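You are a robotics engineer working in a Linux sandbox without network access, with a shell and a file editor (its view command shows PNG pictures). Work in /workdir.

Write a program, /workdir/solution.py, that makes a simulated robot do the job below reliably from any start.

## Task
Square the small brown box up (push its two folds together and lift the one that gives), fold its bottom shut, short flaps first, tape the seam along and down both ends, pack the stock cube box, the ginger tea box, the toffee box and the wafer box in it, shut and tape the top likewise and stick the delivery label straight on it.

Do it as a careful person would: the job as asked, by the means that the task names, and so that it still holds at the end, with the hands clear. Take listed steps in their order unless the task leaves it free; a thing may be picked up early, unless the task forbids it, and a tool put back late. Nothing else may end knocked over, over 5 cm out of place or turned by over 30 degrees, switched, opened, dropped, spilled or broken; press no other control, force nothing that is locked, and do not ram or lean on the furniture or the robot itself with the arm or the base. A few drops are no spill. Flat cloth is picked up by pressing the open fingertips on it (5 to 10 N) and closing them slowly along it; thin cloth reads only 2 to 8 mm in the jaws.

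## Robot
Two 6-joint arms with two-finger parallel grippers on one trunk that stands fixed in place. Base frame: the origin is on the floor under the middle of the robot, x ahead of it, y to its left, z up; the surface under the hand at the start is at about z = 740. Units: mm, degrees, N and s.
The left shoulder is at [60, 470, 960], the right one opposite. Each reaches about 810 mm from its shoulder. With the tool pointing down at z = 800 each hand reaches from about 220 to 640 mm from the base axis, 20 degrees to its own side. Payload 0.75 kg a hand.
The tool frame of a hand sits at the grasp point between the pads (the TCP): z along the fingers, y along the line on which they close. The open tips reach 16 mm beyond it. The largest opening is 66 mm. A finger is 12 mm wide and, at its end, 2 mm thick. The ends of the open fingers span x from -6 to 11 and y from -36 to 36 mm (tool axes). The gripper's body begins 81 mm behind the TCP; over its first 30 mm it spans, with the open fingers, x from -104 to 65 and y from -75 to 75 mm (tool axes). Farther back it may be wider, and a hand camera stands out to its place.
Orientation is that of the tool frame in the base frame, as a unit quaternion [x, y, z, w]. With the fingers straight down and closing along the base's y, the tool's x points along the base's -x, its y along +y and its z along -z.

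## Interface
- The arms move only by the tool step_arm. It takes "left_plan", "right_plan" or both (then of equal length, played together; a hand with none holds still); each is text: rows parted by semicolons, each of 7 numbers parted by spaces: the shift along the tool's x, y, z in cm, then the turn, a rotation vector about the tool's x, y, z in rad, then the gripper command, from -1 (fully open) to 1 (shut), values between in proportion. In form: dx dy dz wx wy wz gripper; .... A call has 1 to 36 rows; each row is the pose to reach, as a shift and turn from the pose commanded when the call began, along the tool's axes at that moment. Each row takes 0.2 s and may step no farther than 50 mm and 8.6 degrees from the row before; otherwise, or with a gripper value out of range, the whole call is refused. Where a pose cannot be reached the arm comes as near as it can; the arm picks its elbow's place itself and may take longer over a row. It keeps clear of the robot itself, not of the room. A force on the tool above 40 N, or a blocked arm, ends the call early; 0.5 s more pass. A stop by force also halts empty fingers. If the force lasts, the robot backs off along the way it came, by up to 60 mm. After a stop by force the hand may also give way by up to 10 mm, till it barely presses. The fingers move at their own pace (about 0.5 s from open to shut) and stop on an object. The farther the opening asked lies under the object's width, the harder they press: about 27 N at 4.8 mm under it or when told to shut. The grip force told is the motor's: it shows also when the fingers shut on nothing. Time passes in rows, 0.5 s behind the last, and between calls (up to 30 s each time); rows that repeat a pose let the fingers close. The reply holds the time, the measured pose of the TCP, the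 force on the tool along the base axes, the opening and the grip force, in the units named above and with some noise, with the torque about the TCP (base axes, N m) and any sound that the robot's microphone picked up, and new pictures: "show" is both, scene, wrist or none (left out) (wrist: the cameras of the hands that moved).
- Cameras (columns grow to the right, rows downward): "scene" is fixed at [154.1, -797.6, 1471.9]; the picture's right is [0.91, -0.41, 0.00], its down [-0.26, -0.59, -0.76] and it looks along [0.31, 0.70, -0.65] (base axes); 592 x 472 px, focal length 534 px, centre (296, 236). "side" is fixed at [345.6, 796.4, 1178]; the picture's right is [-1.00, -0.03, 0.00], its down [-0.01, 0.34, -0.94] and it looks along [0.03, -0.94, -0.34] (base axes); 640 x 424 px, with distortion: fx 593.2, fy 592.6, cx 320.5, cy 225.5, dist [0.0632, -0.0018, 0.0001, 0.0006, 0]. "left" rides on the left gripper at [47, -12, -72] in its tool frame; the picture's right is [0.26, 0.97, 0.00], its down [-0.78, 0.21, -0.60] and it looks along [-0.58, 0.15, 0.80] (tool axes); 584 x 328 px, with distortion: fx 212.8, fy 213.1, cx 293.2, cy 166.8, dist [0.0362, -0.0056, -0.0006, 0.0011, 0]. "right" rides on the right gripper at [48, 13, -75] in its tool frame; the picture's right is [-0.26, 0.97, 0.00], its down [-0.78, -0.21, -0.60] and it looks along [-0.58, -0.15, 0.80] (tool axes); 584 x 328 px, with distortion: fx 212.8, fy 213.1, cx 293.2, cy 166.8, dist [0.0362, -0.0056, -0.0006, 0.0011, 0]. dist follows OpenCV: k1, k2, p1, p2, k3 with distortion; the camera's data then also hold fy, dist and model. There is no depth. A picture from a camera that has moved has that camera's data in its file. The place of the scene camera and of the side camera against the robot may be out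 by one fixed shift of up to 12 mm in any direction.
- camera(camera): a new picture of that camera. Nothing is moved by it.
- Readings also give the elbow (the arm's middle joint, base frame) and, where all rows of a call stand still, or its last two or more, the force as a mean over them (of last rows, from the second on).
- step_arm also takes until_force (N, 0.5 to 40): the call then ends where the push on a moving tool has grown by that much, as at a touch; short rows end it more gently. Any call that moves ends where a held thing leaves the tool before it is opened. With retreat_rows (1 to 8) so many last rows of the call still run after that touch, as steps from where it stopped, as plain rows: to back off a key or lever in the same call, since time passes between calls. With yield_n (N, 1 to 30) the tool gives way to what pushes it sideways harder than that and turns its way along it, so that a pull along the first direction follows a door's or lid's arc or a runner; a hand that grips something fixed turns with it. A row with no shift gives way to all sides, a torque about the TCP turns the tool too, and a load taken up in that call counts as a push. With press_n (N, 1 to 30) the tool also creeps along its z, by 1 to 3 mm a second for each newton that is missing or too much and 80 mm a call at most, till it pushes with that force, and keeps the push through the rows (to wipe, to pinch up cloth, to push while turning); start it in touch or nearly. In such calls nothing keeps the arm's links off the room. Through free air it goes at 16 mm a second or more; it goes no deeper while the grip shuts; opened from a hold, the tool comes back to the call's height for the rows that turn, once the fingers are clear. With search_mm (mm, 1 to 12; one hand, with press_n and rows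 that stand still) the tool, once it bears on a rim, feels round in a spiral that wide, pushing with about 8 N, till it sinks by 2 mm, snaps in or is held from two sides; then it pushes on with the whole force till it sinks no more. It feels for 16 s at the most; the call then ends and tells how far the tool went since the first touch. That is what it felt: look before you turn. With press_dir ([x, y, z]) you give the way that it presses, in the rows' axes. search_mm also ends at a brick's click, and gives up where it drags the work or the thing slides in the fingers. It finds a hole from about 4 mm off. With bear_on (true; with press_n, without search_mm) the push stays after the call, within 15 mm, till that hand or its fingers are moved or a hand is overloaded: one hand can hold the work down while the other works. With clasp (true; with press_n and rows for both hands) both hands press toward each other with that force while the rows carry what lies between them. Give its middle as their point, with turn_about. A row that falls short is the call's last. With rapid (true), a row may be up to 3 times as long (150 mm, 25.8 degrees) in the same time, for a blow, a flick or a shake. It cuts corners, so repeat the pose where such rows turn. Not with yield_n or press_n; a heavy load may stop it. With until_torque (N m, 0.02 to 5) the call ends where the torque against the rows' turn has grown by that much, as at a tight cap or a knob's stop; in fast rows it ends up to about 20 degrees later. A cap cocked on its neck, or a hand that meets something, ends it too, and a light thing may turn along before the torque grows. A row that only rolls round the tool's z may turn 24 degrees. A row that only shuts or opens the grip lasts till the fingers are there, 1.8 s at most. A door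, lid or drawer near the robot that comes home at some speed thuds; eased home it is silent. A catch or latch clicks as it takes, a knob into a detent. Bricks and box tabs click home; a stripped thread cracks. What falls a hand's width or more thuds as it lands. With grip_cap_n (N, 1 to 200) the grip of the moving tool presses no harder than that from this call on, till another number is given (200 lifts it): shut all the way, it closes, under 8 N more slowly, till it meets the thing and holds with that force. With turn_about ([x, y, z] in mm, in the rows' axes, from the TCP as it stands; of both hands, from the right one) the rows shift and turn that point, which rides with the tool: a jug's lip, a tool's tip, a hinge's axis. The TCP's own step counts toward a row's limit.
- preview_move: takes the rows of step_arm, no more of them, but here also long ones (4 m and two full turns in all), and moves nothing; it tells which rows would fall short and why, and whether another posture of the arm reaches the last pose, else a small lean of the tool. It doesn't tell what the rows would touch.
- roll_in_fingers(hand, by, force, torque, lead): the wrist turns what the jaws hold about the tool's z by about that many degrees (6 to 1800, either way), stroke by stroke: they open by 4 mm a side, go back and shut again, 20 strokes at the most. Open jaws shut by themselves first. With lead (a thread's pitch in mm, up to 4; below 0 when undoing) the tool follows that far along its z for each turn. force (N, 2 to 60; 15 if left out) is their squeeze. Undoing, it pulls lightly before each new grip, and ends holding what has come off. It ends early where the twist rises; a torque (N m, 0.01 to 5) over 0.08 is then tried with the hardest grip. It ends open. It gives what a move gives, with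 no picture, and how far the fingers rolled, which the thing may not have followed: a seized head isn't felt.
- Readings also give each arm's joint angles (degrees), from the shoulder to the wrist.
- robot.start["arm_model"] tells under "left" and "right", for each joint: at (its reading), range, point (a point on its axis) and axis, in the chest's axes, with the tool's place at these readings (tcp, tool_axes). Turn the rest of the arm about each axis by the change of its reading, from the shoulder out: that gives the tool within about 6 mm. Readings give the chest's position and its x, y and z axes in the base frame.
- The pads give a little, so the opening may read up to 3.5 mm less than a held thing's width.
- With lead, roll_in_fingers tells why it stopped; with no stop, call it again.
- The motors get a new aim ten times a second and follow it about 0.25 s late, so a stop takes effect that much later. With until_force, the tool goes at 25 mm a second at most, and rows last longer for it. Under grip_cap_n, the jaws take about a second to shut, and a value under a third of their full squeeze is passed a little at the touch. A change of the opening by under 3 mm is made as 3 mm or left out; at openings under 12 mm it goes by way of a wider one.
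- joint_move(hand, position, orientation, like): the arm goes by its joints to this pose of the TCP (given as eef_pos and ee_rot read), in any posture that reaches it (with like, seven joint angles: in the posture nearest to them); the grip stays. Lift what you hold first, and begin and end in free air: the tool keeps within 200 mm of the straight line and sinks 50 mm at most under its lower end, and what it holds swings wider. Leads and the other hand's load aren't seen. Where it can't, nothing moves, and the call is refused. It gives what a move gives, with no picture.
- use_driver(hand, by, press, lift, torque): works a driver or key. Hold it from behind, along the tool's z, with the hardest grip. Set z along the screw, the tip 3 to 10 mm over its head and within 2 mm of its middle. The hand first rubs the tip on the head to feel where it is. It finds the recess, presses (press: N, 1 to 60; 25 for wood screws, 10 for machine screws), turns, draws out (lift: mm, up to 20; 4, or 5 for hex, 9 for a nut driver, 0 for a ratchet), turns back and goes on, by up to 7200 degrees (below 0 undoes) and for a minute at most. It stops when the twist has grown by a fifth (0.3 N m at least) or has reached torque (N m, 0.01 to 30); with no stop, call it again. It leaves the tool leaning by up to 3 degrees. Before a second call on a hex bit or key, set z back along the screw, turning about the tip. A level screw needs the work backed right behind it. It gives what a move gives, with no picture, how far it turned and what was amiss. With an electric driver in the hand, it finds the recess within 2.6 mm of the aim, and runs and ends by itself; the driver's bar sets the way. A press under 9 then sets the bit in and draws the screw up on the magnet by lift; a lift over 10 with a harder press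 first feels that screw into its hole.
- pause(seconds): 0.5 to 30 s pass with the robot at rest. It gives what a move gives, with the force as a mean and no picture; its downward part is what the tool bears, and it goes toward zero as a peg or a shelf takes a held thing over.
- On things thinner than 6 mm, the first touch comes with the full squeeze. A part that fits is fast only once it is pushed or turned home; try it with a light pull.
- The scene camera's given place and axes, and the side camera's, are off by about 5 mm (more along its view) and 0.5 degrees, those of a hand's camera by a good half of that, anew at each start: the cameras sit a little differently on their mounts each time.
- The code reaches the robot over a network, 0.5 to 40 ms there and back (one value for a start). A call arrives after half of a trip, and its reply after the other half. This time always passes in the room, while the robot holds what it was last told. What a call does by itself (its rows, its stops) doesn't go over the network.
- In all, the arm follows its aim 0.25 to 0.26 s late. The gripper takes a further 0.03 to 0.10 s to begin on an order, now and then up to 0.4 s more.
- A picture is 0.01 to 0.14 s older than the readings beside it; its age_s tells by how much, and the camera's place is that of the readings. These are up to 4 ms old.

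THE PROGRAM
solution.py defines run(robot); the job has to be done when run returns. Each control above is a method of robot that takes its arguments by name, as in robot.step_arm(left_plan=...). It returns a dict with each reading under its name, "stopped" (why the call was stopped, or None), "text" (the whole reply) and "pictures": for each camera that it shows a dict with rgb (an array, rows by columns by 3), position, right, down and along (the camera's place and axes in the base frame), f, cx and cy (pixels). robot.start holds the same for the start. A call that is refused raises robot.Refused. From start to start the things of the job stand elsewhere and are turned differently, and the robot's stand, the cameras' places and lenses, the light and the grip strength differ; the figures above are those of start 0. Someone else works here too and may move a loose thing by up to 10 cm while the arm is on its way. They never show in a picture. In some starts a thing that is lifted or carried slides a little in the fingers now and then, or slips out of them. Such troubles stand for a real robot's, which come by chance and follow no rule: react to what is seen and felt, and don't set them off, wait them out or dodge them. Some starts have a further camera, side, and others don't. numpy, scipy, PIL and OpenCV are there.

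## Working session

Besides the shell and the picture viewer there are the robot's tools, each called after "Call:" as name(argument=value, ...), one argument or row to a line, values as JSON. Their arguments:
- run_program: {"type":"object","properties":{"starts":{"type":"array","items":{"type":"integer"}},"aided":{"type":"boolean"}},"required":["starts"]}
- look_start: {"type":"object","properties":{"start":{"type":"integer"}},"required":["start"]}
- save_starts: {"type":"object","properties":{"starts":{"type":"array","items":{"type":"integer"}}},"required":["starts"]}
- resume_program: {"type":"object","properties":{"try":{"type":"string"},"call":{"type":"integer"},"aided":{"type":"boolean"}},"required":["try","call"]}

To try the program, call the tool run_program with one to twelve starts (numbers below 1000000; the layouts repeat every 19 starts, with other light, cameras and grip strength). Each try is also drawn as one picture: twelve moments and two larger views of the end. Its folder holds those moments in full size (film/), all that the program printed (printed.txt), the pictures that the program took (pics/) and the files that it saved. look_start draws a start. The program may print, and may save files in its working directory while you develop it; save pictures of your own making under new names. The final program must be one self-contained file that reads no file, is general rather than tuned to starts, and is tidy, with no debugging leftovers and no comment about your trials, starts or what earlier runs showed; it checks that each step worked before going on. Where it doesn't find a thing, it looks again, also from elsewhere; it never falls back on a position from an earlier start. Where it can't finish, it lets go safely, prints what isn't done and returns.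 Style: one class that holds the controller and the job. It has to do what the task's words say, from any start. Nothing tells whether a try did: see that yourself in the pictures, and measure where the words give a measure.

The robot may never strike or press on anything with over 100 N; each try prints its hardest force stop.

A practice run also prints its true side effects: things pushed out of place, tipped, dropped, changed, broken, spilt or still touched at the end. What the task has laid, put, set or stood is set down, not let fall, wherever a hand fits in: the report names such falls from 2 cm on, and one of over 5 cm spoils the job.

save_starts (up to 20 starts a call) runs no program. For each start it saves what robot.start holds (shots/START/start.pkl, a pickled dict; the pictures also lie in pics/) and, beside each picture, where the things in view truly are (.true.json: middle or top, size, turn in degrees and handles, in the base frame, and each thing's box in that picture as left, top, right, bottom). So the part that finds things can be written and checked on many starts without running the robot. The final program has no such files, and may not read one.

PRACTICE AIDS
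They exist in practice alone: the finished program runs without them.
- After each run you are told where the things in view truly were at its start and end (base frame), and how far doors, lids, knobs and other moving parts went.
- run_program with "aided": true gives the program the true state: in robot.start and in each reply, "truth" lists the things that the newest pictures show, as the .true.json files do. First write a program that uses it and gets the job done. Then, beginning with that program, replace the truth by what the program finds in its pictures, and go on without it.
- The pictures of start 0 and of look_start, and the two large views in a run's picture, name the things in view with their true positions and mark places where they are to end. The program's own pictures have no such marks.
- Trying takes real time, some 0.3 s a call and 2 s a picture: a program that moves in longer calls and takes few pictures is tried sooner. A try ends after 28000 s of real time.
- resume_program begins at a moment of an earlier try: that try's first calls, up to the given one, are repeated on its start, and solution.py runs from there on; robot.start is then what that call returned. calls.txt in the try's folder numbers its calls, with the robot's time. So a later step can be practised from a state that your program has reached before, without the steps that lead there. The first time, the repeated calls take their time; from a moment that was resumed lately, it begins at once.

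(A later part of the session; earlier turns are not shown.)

```bash
cd /workdir && ls src && wc -l src/*.py
```

```text
a_geom.py
b_box.py
b_see.py
b_things.py
b_ways.py
c_ctrl.py
d_look.py
e_find.py
f_carry.py
g_job.py
z_run.py
   212 src/a_geom.py
    43 src/b_box.py
    97 src/b_see.py
   118 src/b_things.py
   229 src/b_ways.py
   377 src/c_ctrl.py
   120 src/d_look.py
   149 src/e_find.py
   157 src/f_carry.py
   703 src/g_job.py
     4 src/z_run.py
  2209 total
```

```bash
cd /workdir && cat src/b_box.py src/b_things.py
```

```text
# ------------------------------------------------------------------ the box

FAR, LEFT, NEAR, RIGHT = range(4)
OVER = pose(R=rot(EY, 180))
BOX_HEIGHT = {'inverted': 866.3, 'upright': 792.5}
TOP = 53.5
BENCH, FILLING = np.array([355., -130, -31]), np.array([370., -235, 0])
CREEP = np.array([0, -10, -5])      # how the light, empty box shifts while its short flaps pull it square


def hinge(side, angle=0.0, skew=0.0):
    """An upper flap in the frame of the standing box: x inward, y along its crease, z along the flap."""
    x, y, z = rot(UP, 90 * side) @ ([76.75, 0, 51] if side % 2 else [111.75, 0, 47])
    turn = 180 + 90 * side - (0 if side % 2 else skew)
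    return pose([x + y * sin(skew), y * cos(skew), z], rot(UP, turn) @ rot(EY, angle))


def box_pose(stance, x):
    """The frame of the squared box: in its middle, x along the seam, z through the end that is worked on."""
    if stance == 'tube':
        return lying(x, TABLE + 1.75 + 76.75 * cos(x[3])) @ pose(R=axes(-EX, y=-UP))
    return lying(x, BOX_HEIGHT[stance])


def box_solids(stance, x):
    """Walls and flaps of the squared box. x: its place and heading, its skew, and how far its flaps are folded."""
    B, solids = box_pose(stance, x), []
    for side in range(4):
        half = 110 if side % 2 else 74
        wall = B @ hinge(side, 0, x[3])
        below = (51 if side % 2 else 47) * 2 + (3 if stance == 'upright' else 76)
        solids.append(block(wall, [-1.75, -half - 1, -below], [1.75, half + 1, 0]))
        solids.append(block(wall @ pose(R=rot(EY, x[4 + side])), [-1.75, -half, 0], [1.75, half, 76]))
    return solids


def with_flaps(x, angles):
    return np.r_[x[:4], [angles.get(flap, x[4 + flap]) for flap in range(4)]]


def footprint(x, margin=0):
    return block(lying(x), [-114 - margin, -79 - margin, 0], [114 + margin, 79 + margin, 60])

# ------------------------------------------------------------------ the things
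# A thing is known by a vector x that begins with its place on the table and its heading.
# Its model is a dict from looks (see evidence) to convex shapes, each given by its corners.

CARD = 'card tape/yellow green red blue'
GOODS = {'stock cube box': ('yellow', (75, 48, 30)), 'ginger tea box': ('green', (80, 52, 40)),
         'toffee box': ('red', (78, 50, 32)), 'wafer box': ('blue', (80, 54, 38))}
GOODS_LOAD = np.array([0, 0, 0, .8])
FACES = ([0, 1, 2], [0, 2, 1], [1, 2, 0])
FEEDER_HEIGHT = 815.3
AT_HAND = np.array([410, -500, 10, 0.])
ROLL, ROLLER = np.array([36, 10, 0.]), np.array([141, -49, 0.])


def flat_model(x):
    """The flat carton about its middle: x from its left fold to its right one, y toward its top flaps."""
    sheets = [(-184, 7, -35, 12, 124), (-33, 12.5, 183, 12.5, 128), (-184, 1, 34, 1, 128), (36, 1, 184, 4, 124)]
    shapes = [apply(lying(x), [(u, s * half, z) for u, z in ((left, low), (right, high)) for s in (1, -1)])
              for left, low, right, high, half in sheets]
    return {CARD: shapes + [corners(block(lying(x), [-183, -123, 4], [183, 123, 7]))]}


def flat_solids(x):
    return [block(lying(x), [-185, -128, 0], [185, 128, 13])]


def goods_solids(name, x):
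    """One of the goods; x[3] tells on which face it lies."""
    half = np.array(GOODS[name][1])[FACES[round(x[3])]] / 2
    return [(lying(x, TABLE + half[2]), half)]


def goods_look(name):
    others = [colour for colour, _ in GOODS.values() if colour != GOODS[name][0]]
    return GOODS[name][0] + '/white ' + ' '.join(others)


def gun_pose(x):
    """The frame of the tape gun: x from its handle to its roller, z along its roll's axis. x[3] tells how it rests."""
    over, tipped, height = ((0, 0, 29), (180, 0, 27), (90, 6, 46), (-90, -21, 49))[round(x[3])]
    return lying(x, TABLE + height) @ pose(R=rot(EX, over) @ rot(UP, tipped))


def gun_arc(radius, z, angles=range(0, 360, 15)):
    return [ROLL + (radius * cos(a), radius * sin(a), z) for a in angles]


def gun_model(G, flipped=False):
    """Roll, core and handle, as far as the plate leaves them in sight."""
    edge, face = (22.2, -24) if flipped else (-99, 25)
    handle = [(x, -18 + s * y, t * z) for x in (-152.5, -23) for y, z in ((11, 11), (7, 16)) for s in (1, -1) for t in (1, -1)]
    roll, core = (np.maximum(arc, [-99, edge, -99]) for arc in (gun_arc(54.3, -24) + gun_arc(54.3, 24), gun_arc(37.5, face)))
    return {'tape red/card white': [apply(G, roll)], 'red/white': [apply(G, core), apply(G, handle)]}


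# The edges of roll, core, plate and neck that show to the camera of a hand that holds the gun.
GUN_EDGES = np.vstack([gun_arc(54.3, 24, range(110, 260, 3)), gun_arc(37.9, 24, range(110, 260, 3)),
                       gun_arc(54.3, -24, range(182, 226, 2)), np.linspace([-30, -35.8, -25.6], [8, -35.8, -25.6], 16),
                       np.linspace([-38, 22.2, -25.6], [-24, 22.2, -25.6], 8),
                       np.linspace([-23.3, -28, -25.6], [-23.3, -8, -25.6], 16)])


def gun_load(grip):
    """Balls that cover the gun, and where its weight acts, in the frame of a tool that holds it."""
    balls = np.array([(35, 11, 0, 58), (95, -25, 0, 36), (135, -42, 0, 32), (-70, -18, 0, 22), (-105, -18, 0, 22),
                      (-138, -18, 0, 22)], float)
    return np.column_stack([apply(inv(grip), balls[:, :3]), balls[:, 3]]), np.r_[inv(grip)[:3, 3], 4.5]


def gun_solids(x):
    G = gun_pose(x)
    roll = [block(G @ pose(ROLL, rot(UP, a)), [-50, -27, -29], [50, 27, 29]) for a in (0, 60, 120)]
    return roll + [block(G, [-154, -30, -29], [-20, -6, 16]), block(G, [80, -62, -29], [154, 10, 27])]


def label_model(x):
    """The label on the box; x[3] tells how far its pinched end is bent up."""
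    L, ends = lying(x, BOX_HEIGHT['upright'] + TOP + 1), ((57, 0), (x[3] / 6 - 57, x[3]))
    return {'white grey/': [apply(L, [(u, y, z) for u, z in (end, (-16, 0)) for y in (-38, 38)]) for end in ends]}


def feeder_solids(x):
    """The feeder, and the label on it."""
    L = lying(x, FEEDER_HEIGHT)
    return [block(L, [-33, -60, -75], [85, 60, -1]), block(L, [-57, -38, 0], [57, 38, 0])]


def feeder_model(x):
    feeder, label = map(corners, feeder_solids(x))
    return {'white/': [label], 'dark/white grey': [feeder]}


def leaflet_solids(x, depth=150):
    return [block(lying(x) @ pose(R=rot(EY, 25)), [0, -212, 0], [depth, 212, 300])]


def thing(solids, look, height, distance, slant, model=None, extras=(), rests=0):
    """How to see a thing: at what height to aim, from how far, how slanted; its further numbers' spread, its ways to rest."""
    return dict(solids=solids, look=look, height=height, distance=distance, slant=slant, spread=[40, 40, 20, *extras], rests=rests,
                model=model or (lambda x: {look: [corners(solid) for solid in solids(x)]}))


THINGS = {
    'flat': thing(flat_solids, CARD, 750, (330, 450), (0, 35), flat_model),
    'tube': thing(partial(box_solids, 'tube'), CARD, 820, (340, 480), (25, 55), extras=[20, 2, 2, 2, 2]),
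    'inverted': thing(partial(box_solids, 'inverted'), CARD, 870, (380, 480), (45, 65), extras=[4, 3, 3, 3, 3]),
    'upright': thing(partial(box_solids, 'upright'), CARD, 820, (340, 460), (40, 60), extras=[1, 3, 3, 3, 3]),
    'tape gun': thing(gun_solids, 'tape/', 780, (200, 290), (0, 30),
                      lambda x: gun_model(gun_pose(x), round(x[3]) == 1), [.01], 4),
    'feeder': thing(feeder_solids, 'white/', FEEDER_HEIGHT, (180, 280), (0, 40),
                    lambda x: {'white/': [corners(feeder_solids(x)[1])]}),
    'label': thing(lambda x: [], 'white grey/', 846, (190, 290), (0, 45), label_model, [10]),
    'leaflet': thing(leaflet_solids, 'white/', 800, (400, 500), (20, 60),
                     lambda x: {'white/card tape grey': [corners(leaflet_solids(x, 0)[0])]}),
    **{name: thing(partial(goods_solids, name), goods_look(name), 765, (190, 290), (0, 30), None, [.01], 3)
       for name in GOODS}}
STANCES = ('flat', 'tube', 'inverted', 'upright')
```

```bash
cd /workdir && cat src/d_look.py src/e_find.py src/b_see.py
```

```text
    # -------------------------------------------------------------- looking

    def viewpoints(self, hand, target, distance, slant, ignore=(), headings=(0, 360), below=-17, count=300):
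        """Postures from which the hand's camera has a free sight of a point, so many degrees below its axis."""
        found, chance, solids = [], self.random.uniform, self.obstacles(ignore)
        theirs, sizes = self.balls(OTHER[hand], self.wanted[OTHER[hand]])
        for _ in range(count):
            along = lean(rot(UP, chance(*headings)) @ EX, chance(*slant))
            eye = target - chance(*distance) * along
            camera = pose(eye, rot(along, chance(0, 360)) @ axes(along, x=EX) @ rot(EX, below))
            postures = [q for q in self.postures(hand, camera @ inv(self.mount[hand])) if self.ease(q[None]) > 10 and abs(q[4]) > .35]
            sight = np.linspace(eye, target - 70 * along, 12)
            if postures and (np.linalg.norm(sight[:, None] - theirs, axis=2) - sizes).min() > 30 \
                    and all(block_distance(sight, solid).min() > 15 for solid in solids):
                found += postures
        found = np.reshape(found, (-1, 6))
        return found[(self.clearance(hand, found, opening=OPEN) > 35) & (found[:, 2] < 2.5)] if len(found) else found

    def picture(self, hand):
        """A view from a hand's camera: straightened, sorted by colour, with the arms marked as hiding it."""
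        shot = self.call('camera', camera=hand)['pictures'][hand]
        view = dict(hand=hand, joints=self.joints(hand), focus=np.array([shot['f'], shot.get('fy', shot['f'])]),
                    centre=np.array([shot['cx'], shot['cy']]) - .5)
        lens = np.vstack([np.column_stack([np.diag(view['focus']), view['centre']]), UP])
        rgb = cv2.undistort(shot['rgb'], lens, np.array(shot.get('dist', [0] * 5), float)).astype(np.float32)
        colours = view['colours'] = classify(rgb, self.cast.setdefault(hand, colour_cast(rgb)))
        fingers = np.vstack([(FINGER + [0, self.reading[hand + '_width'] / 2, 0]) * [1, s, 1] for s in (1, -1)])
        fingers = outline(view, project(view, self.mount[hand], fingers), np.arange(len(fingers)).reshape(2, -1))[0]
        other, (height, width) = OTHER[hand], colours.shape
        centres, radii = self.balls(other, self.joints(other), held=np.zeros((0, 4)))
        centres = apply(inv(self.camera(view)), centres[0])
        sight = rays(view, np.stack(np.meshgrid(np.arange(1.5, width, 4), np.arange(1.5, height, 4)), -1))
        beside = np.sqrt(np.abs((centres ** 2).sum(1) - np.maximum(sight @ centres.T, 0) ** 2)) - radii
        beside = cv2.resize(beside.min(-1), (width, height))
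        plain = grown(~grown(~np.isin(colours, [COLOURS.index('grey'), COLOURS.index('dark')]) & (fingers == 0), 2), 3)
        vivid = np.isin(colours, [COLOURS.index(name) for name in ('yellow', 'green', 'red', 'blue')])
        hidden = ~vivid & ((fingers > 0) | (beside < -2)) | plain & (grown(fingers, 20) | (beside < 30))
        colours[hidden | grown(rgb.max(-1) == 0, 2)] = COLOURS.index('hidden')
        return dict(view, logs=np.log(cv2.GaussianBlur(rgb, (0, 0), 1) + 12), layers=[*cv2.split(chroma(rgb, .4)), rgb[..., 1] / 500])

    def camera(self, view):
        return self.tool(view['hand'], view['joints']) @ self.mount[view['hand']]

    def shows(self, view, points, colours):
        """For each of some points, whether a view has one of these colours there."""
        pixels = project(view, self.camera(view), points).T[::-1]
        found = map_coordinates(view['colours'], pixels, order=0, cval=COLOURS.index('hidden'))
        return np.isin(found, [COLOURS.index(colour) for colour in colours.split()])

    def drawn(self, views, model):
        """The pixels of a model's corners in each view, and for each look the rows of its shapes."""
        shapes = [shape for look in model for shape in model[look]]
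        rows = iter(np.split(np.arange(sum(map(len, shapes))), np.cumsum([len(shape) for shape in shapes])))
        pixels = np.array([project(view, self.camera(view), np.vstack(shapes)) for view in views])
        return pixels, {look: [next(rows) for _ in model[look]] for look in model}

    def cover(self, views, model):
        """The sum of the evidence that a model covers."""
        pixels, groups = self.drawn(views, model)
        total = 0
        for (view, seen), look in itertools.product(zip(views, pixels), groups):
            mask = outline(view, seen, groups[look])[0]
            total += cv2.mean(evidence(view, look), mask)[0] * cv2.countNonZero(mask)
        return total

    def search(self, views, model, guesses, steps):
        """The parameters, climbed to from the best of some guesses, with which a model covers most evidence.

        Those from the fifth on are the angles of flaps, which may hardly show: they change only for a clear gain.
        """
        def worth(x):
            return self.cover(views, model(x)) - np.minimum(40 * np.abs(x - guesses[0])[4:], 350).sum()
        results = []
        for score, x in sorted(((worth(x), x) for x in guesses), key=lambda r: -r[0])[:3]:
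            for scale in (1, .5, .25, .12):
                before = None
                while before != score:
                    before = score
                    for step in np.vstack([np.diag(steps), -np.diag(steps)]) * scale:
                        trial = worth(x + step) if step.any() else score
                        if trial > score + 2:
                            score, x = trial, x + step
            results.append((score, np.array(x, float)))
        return max(results, key=lambda r: r[0])[1]

    def refine(self, views, model, x, spread, prior=None, widths=(10, 6, 3, 2)):
        """Fits a model's outline to the edges in the views.

        Gives its numbers, for each view how many edge points it hit and sought, and how unsure each number is.
        """
        prior = x if prior is None else prior
        for width in widths:
            pixels, groups = self.drawn(views, model(x))
            slopes = np.stack([self.drawn(views, model(x + d))[0] - pixels for d in .01 * np.eye(len(x))], -1) / .01
            found = [(k, *edges(view, look, pixels[k], groups[look], width))
                     for k, view in enumerate(views) for look in groups]
            misses = np.concatenate([A @ pixels[k].ravel() - b for k, A, b, _ in found])
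            J = np.vstack([A @ slopes[k].reshape(-1, len(x)) for k, A, _, _ in found])
            step, stiff = np.zeros(len(x)), (max(width / 3, 1) / np.array(spread, float)) ** 2
            for scale in (1, .5, .3, .25, .25):
                weighted = J.T / (1 + ((misses + J @ step) / (scale * width)) ** 2)
                step = -np.linalg.solve(weighted @ J + np.diag(stiff), weighted @ misses + stiff * (x - prior))
            x = x + step
        owners = np.concatenate([[k] * len(b) for k, _, b, _ in found]).astype(int)
        hits = np.bincount(owners, np.abs(misses + J @ step) < 1.5, len(views))
        sought = np.bincount([k for k, *_ in found], [sought for *_, sought in found])
        return x, hits, sought, np.sqrt(np.diag(np.linalg.inv(weighted @ J + np.diag(stiff))))

    def blobs(self, views, look, height, low, high):
        """Where patches of a look lie at some height, within these bounds of x and y."""
        found = []
        for view in views:
            camera = self.camera(view)
            _, _, stats, middles = cv2.connectedComponentsWithStats(cv2.erode((evidence(view, look) > 0).astype(np.uint8), None))
            for sight in rays(view, middles[1:][stats[1:, 4] > 40]) @ camera[:3, :3].T:
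                point = (camera[:3, 3] + sight * (height - camera[2, 3]) / min(sight[2], -.01))[:2]
                if (point > low).all() and (point < high).all():
                    found.append(point)
        return found

    # -------------------------------------------------------------- finding things

    def note(self, name, x):
        """Keeps what is known of a thing; the box is one thing in whichever stance."""
        self.known[name] = np.array(x, float)
        if name in STANCES:
            self.stance = name
        self.solids['box' if name in STANCES else name] = THINGS[name]['solids'](self.known[name])

    def fit(self, views, name, guesses, loosely=False):
        """A thing's numbers as some views show them, and whether its outline matches them well.

        Fitted loosely, the box's flaps may be far from where they were.
        """
        model, spread = THINGS[name]['model'], np.array(THINGS[name]['spread'])
        x = self.search(views, model, guesses, np.r_[20, 20, 10, np.where(spread[3:] > (2 if loosely else 10), 24, 0)])
        x, hits, sought, doubt = self.refine(views, model, x, spread)
        return x, hits.sum() > max(.5 * sought.sum(), 12) and doubt[:3].max() < 2

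    def spot(self, views, name, low, high, headings, extras=()):
        """Guesses at a thing's numbers, from the patches of its colour between two corners of the table."""
        patches = self.blobs(views, THINGS[name]['look'], THINGS[name]['height'], low, high)
        guesses = [np.r_[p, a, extras] for p in patches for a in headings]
        if name == 'tape gun':
            return [np.r_[apply(gun_pose(x), -ROLL - 34 * EY * (round(x[3]) == 1))[:2], x[2:]] for x in guesses]
        return guesses

    def see(self, hand, name, here=False, otherwise=None):
        """Finds a thing anew with a hand's camera: from where that is, if here, and else or then from elsewhere.

        For the box, otherwise gives the angles that some flaps have if they are not as they should be.
        """
        kind, before, views, fallen = THINGS[name], self.known[name], [], name in self.dropped and not here
        x = before
        for attempt in range(4):
            wider = 60 * attempt + 140 * fallen
            if attempt or not here:
                if attempt > 1 and OTHER[hand] not in self.busy:
                    self.park(OTHER[hand])
                fan = 22 + 15 * attempt if name in BOX_HEIGHT else 180
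                places = self.viewpoints(hand, np.r_[x[:2], kind['height']], np.add(kind['distance'], [140 * fallen, wider]),
                                         np.add(kind['slant'], [0, 5 * attempt]),
                                         ('box' if name in (*STANCES, 'label') else name,),
                                         heading(x[:2] - SHOULDER[hand][:2]) + np.array([-fan, fan]))
                places = [q for q in places if all(apart(self.tool(hand, q), self.tool(hand, view['joints']))[1] > 35
                                                   for view in views)]
                if not places:
                    continue
                self.opening[hand] = OPEN
                self.go_to_any(hand, places, 4 * (name in STANCES))
            views = views[-1:] + [self.picture(hand)]
            turns = (0, 45, 90, 135) if name in GOODS else before[2] + np.arange(-20, 340 if fallen else 21, 20)
            area = before[:2] + np.array([[-1], [1]]) * (130 + wider + 100 * fallen)
            rests = range(kind['rests'] if attempt or fallen else 0) or [before[3:]]
            guesses = [before] + [guess for rest in rests for guess in self.spot(views, name, *area, turns, rest)]
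            guesses += [with_flaps(guess, otherwise) for guess in guesses if otherwise]
            x, sure = self.fit(views, name, guesses, attempt > 1)
            if sure:
                self.note(name, x)
                return x
        raise RuntimeError('the %s is not to be seen' % ('box' if name in STANCES else name))

    def unmoved(self, hand, name):
        """Whether, seen from where a hand is, a thing still stands where it was found."""
        kind, before = THINGS[name], self.known[name]
        x, hits, sought, _ = self.refine([self.picture(hand)], kind['model'], before, np.minimum(kind['spread'], 4),
                                         widths=(16, 8, 4, 3))
        return hits[0] >= .3 * sought[0] - 3 and np.linalg.norm(x[:2] - before[:2]) < (16 if name in STANCES else 8)

    def adjust(self, views, x, widths):
        """Fits the flat carton's place and the errors of both arms and their cameras to views of the carton."""
        def model(x):
            for hand, errors in zip(SIDE, x[3:].reshape(2, 15)):
                self.offset[hand], self.base[hand] = np.radians(errors[:6]), errors[6:9]
                self.mount[hand] = shifted(MOUNT[hand], errors[9:12]) @ pose(R=cv2.Rodrigues(np.radians(errors[12:]))[0])
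            return flat_model(x)
        spread = [1e4] * 3 + [.8, .8, .8, 3, 3, 3, 12, 5, 5, 5, 4, 4, .3, .3, .3] * 2
        x, hits, sought, _ = self.refine(views, model, x, spread, np.r_[x[:3], np.zeros(30)], widths)
        model(x)
        return x, hits / np.maximum(sought, 1)

    def overview(self, shift):
        """Pictures of the whole table from both hands, high above it."""
        def above(hand, pitch):
            R = rot(EY, -pitch) @ rot(UP, -15 * SIDE[hand]) @ DOWN
            return pose([310 + 2 * pitch, 230 * SIDE[hand] - 100 + shift, 1110], R)
        views = []
        for hand in sorted(SIDE, key=lambda h: -self.arm_gap(h, self.postures(h, above(h, -5))[0])[0]):
            self.reach(hand, [above(hand, -5), above(hand, 15)])
        for pitch in (-5, 15):
            self.move({hand: [above(hand, pitch)] * 2 for hand in SIDE})
            views += [self.picture(hand) for hand in SIDE]
        return views

    def tour(self, hand, target, count=7):
        """Pictures of a point from postures that differ as much as they can."""
        places, chosen, views = self.viewpoints(hand, target, (200, 430), (0, 55), ('unseen',), count=1200), [self.wanted[hand]], []
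        for _ in range(min(count, len(places))):
            chosen.append(places[np.linalg.norm((places[:, None] - chosen) * [2, 2, 2, 1, 1.5, .7], axis=2).min(1).argmax()])
        chosen = chosen[1:]
        while chosen:
            self.travel(hand, chosen.pop(np.argmin([np.abs(q - self.wanted[hand]).sum() for q in chosen])))
            views.append(self.picture(hand))
        return views

    def table_edges(self, views):
        """How near to the robot and how far to the left the table top reaches."""
        grid = np.mgrid[150:700:5, -600:560:5, TABLE:TABLE + 1].reshape(3, -1).T
        top = grid[sum(self.shows(view, grid, 'table') - .6 * ~self.shows(view, grid, 'hidden') for view in views) > 0]
        return np.percentile(top[:, 0], 1), np.percentile(top[:, 1], 99)

    def survey(self):
        """Calibrates both arms on the flat carton's outline, and finds everything on the table."""
        self.solids['unseen'] = [block(pose(), [STAND, -800, 700], [900, 600, 830]), block(pose(), [640, -800, 700], [900, 600, 1050])]
        views = self.overview(self.random.uniform(-60, 60) if self.cast else 0)
        guesses = self.spot(views, 'flat', (120, -600), (680, 100), range(-135, -40, 30))
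        if not guesses:
            raise RuntimeError('the flat box is not to be seen')
        x = np.r_[self.search(views, flat_model, guesses, [24, 24, 12]), np.zeros(30)]
        x, _ = self.adjust(views, x, (40, 30, 20, 10, 5, 3))
        for hand in SIDE:
            self.park(OTHER[hand])
            views += self.tour(hand, apply(lying(x), [-60 * SIDE[hand], 0, 0]))
        x, shares = self.adjust(views, x, (30, 20, 10, 5, 3, 2, 2))
        if np.sort(shares)[2] < .45:
            raise RuntimeError('the pictures of the flat box do not agree')
        self.note('flat', x[:3])
        self.table = self.table_edges(views[:4])
        self.find_things(views)
        del self.solids['unseen']

    def find_things(self, views):
        """Finds the things round the carton: of the patches that have a thing's colour, one that also has its outline."""
        areas = {'tape gun': ((200, -850), (780, -200), (-30, 0, 30, 60), 0),
                 'feeder': ((380, -150), (780, self.table[1]), (-30, 0, 30)),
                 'leaflet': ((550, -750), (1100, 250), (-30, 0, 30)),
                 **{name: ((170, -220), (740, 480), (0, 45, 90, 135), 0) for name in GOODS}}
        for name, area in areas.items():
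            guesses, model = self.spot(views[:4], name, *area), feeder_model if name == 'feeder' else THINGS[name]['model']
            fits = []
            while guesses and len(fits) < 4 and not any(sure for _, sure in fits):
                rough = self.search(views[:4], model, guesses, np.r_[24, 24, 12, np.zeros(len(guesses[0]) - 3)])
                fits.append(self.fit(views, name, [rough]))
                guesses = [guess for guess in guesses if math.dist(guess[:2], rough[:2]) > 120 and name != 'leaflet']
            if fits:
                self.note(name, max(fits, key=lambda fit: fit[1])[0])
            elif name != 'leaflet':
                raise RuntimeError('the %s is not to be seen' % name)

# ------------------------------------------------------------------ pictures

# Colours as log(R / G) and log(B / G). Dark and white are greys, told apart by their brightness.
COLOURS = ['table', 'grey', 'card', 'tape', 'yellow', 'green', 'red', 'blue', 'dark', 'white', 'hidden']
SWATCHES = np.array([(0, -.15, .08), (1, 0, -.04), (1, .02, -.12), (2, .18, -.32), (2, .26, -.45), (3, .38, -.8),
                     (3, .38, -.6), (4, .17, -1), (4, .1, -.62), (5, -.45, -.6), (5, -.25, -.32), (6, .9, -.2),
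                     (6, .45, -.1), (7, -.38, .38)], np.float32)


def chroma(rgb, blur=.8):
    logs = np.log(cv2.GaussianBlur(rgb, (0, 0), blur) + 12)
    return logs[..., ::2] - logs[..., 1:2]


def colour_cast(rgb):
    """A camera's cast, told by the card in one of its pictures."""
    away = chroma(rgb).reshape(-1, 2) - SWATCHES[3, 1:]
    return .7 * np.median(np.vstack([away[np.linalg.norm(away, axis=1) < .14], np.zeros((300, 2), np.float32)]), 0)


def classify(rgb, cast):
    """The colour of each pixel, as its place in COLOURS."""
    hues = chroma(rgb) - cast
    distances = ((hues[:, :, None] - SWATCHES[:, 1:]) ** 2).sum(-1)
    colours = SWATCHES[distances.argmin(-1), 0].astype(np.uint8)
    light = cv2.GaussianBlur(rgb[..., 1], (0, 0), .8)
    table = np.median(np.append(light[(colours == 0) & (light > 70)], [130] * 500))
    colours[(colours < 2) & (light < .5 * table)] = COLOURS.index('dark')
    colours[(colours < 2) & (np.abs(hues - SWATCHES[1, 1:]).sum(-1) < .18) & (light > min(1.3 * table, 220))] = COLOURS.index('white')
    return colours


def evidence(view, look):
    """For each pixel 1, 0 or -1: it has a colour named in look before the slash, after it, or another."""
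    if look not in view:
        own, doubtful = (np.isin(view['colours'], [COLOURS.index(name) for name in names.split()])
                         for names in (look + ' hidden').split('/'))
        own = cv2.morphologyEx(own.astype(np.uint8), cv2.MORPH_CLOSE, np.ones((11 if look.startswith('white') else 5,) * 2))
        if look != CARD:
            cv2.fillPoly(own, cv2.findContours(own, cv2.RETR_EXTERNAL, cv2.CHAIN_APPROX_SIMPLE)[0], 1)
        view[look] = np.where(own, 1, doubtful - 1).astype(np.float32)
    return view[look]


def project(view, camera, points):
    seen = (points - camera[:3, 3]) @ camera[:3, :3]
    return seen[:, :2] / np.maximum(seen[:, 2:], 15) * view['focus'] + view['centre']


def rays(view, pixels):
    """Directions of pixels in the camera's frame."""
    return unit(np.concatenate([(pixels - view['centre']) / view['focus'], np.ones_like(pixels[..., :1])], -1))


def outline(view, pixels, groups):
    """The mask that convex shapes cover, and the corners round each. A group lists a shape's rows of pixels."""
    mask = np.zeros(view['colours'].shape, np.uint8)
    hulls = [group[cv2.convexHull(pixels[group].astype(np.float32), returnPoints=False)[:, 0]] for group in groups]
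    for hull in hulls:
        cv2.fillConvexPoly(mask, np.rint(pixels[hull] * 8).astype(np.int32), 1, shift=3)
    return mask, hulls


def edges(view, look, pixels, groups, width):
    """Seeks the picture's edges across a model's outline.

    Gives A and b such that A @ pixels.ravel() - b are the distances to them, and the number of places sought.
    """
    mask, hulls = outline(view, pixels, groups)
    first, second = np.concatenate(hulls), np.concatenate([np.roll(hull, -1) for hull in hulls])
    counts = (np.linalg.norm(pixels[second] - pixels[first], axis=1) / 5).astype(int)
    share = np.concatenate([(np.arange(n) + .75) / (n + .5) for n in counts])[:, None]
    first, second = np.repeat(first, counts), np.repeat(second, counts)
    points = pixels[first] * (1 - share) + pixels[second] * share
    normals = unit(pixels[second] - pixels[first]) @ [[0, -1], [1, 0]]

    def across(image, steps, order=0):
        return map_coordinates(image, (points[:, None] + steps[..., None] * normals[:, None]).T[::-1], order=order).T

    steps = np.arange(-width - 4., width + 5)
    profile = across(evidence(view, look), steps)
    sought = ~across(mask, np.array([2., 4.])).any(1) & (np.abs(profile[:, width + 2:width + 7]).min(1) > 0)
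    step = np.lib.stride_tricks.sliding_window_view(profile, 8, 1) @ [1, 1, 1, 1, -1, -1, -1, -1]
    worth = np.where(step >= 6, np.cumsum(profile, 1)[:, 3:-4] - .5 * np.abs(steps[3:-4]), -999)
    found = steps[3:-4][worth.argmax(1)] + .5
    shades = np.stack([across(layer, found[:, None] + np.arange(-4., 5), 1) for layer in view['layers']], -1)
    slope = np.maximum((np.diff(shades, axis=1) * (shades[:, -2:-1] - shades[:, 1:2])).sum(-1), 1e-3) ** 3
    found += slope @ np.arange(-3.5, 4) / slope.sum(1)
    good = ~across(mask, np.array([2., 4.])).any(1) & (step.max(1, initial=0) >= 6)
    A = np.zeros((len(points), *pixels.shape))
    A[np.arange(len(A)), first], A[np.arange(len(A)), second] = normals * (1 - share), normals * share
    return A[good].reshape(-1, pixels.size), ((points * normals).sum(1) + found)[good], (sought | good).sum()


def grown(mask, pixels):
    return cv2.dilate(mask.astype(np.uint8), cv2.getStructuringElement(cv2.MORPH_ELLIPSE, (2 * pixels + 1,) * 2)) > 0
```

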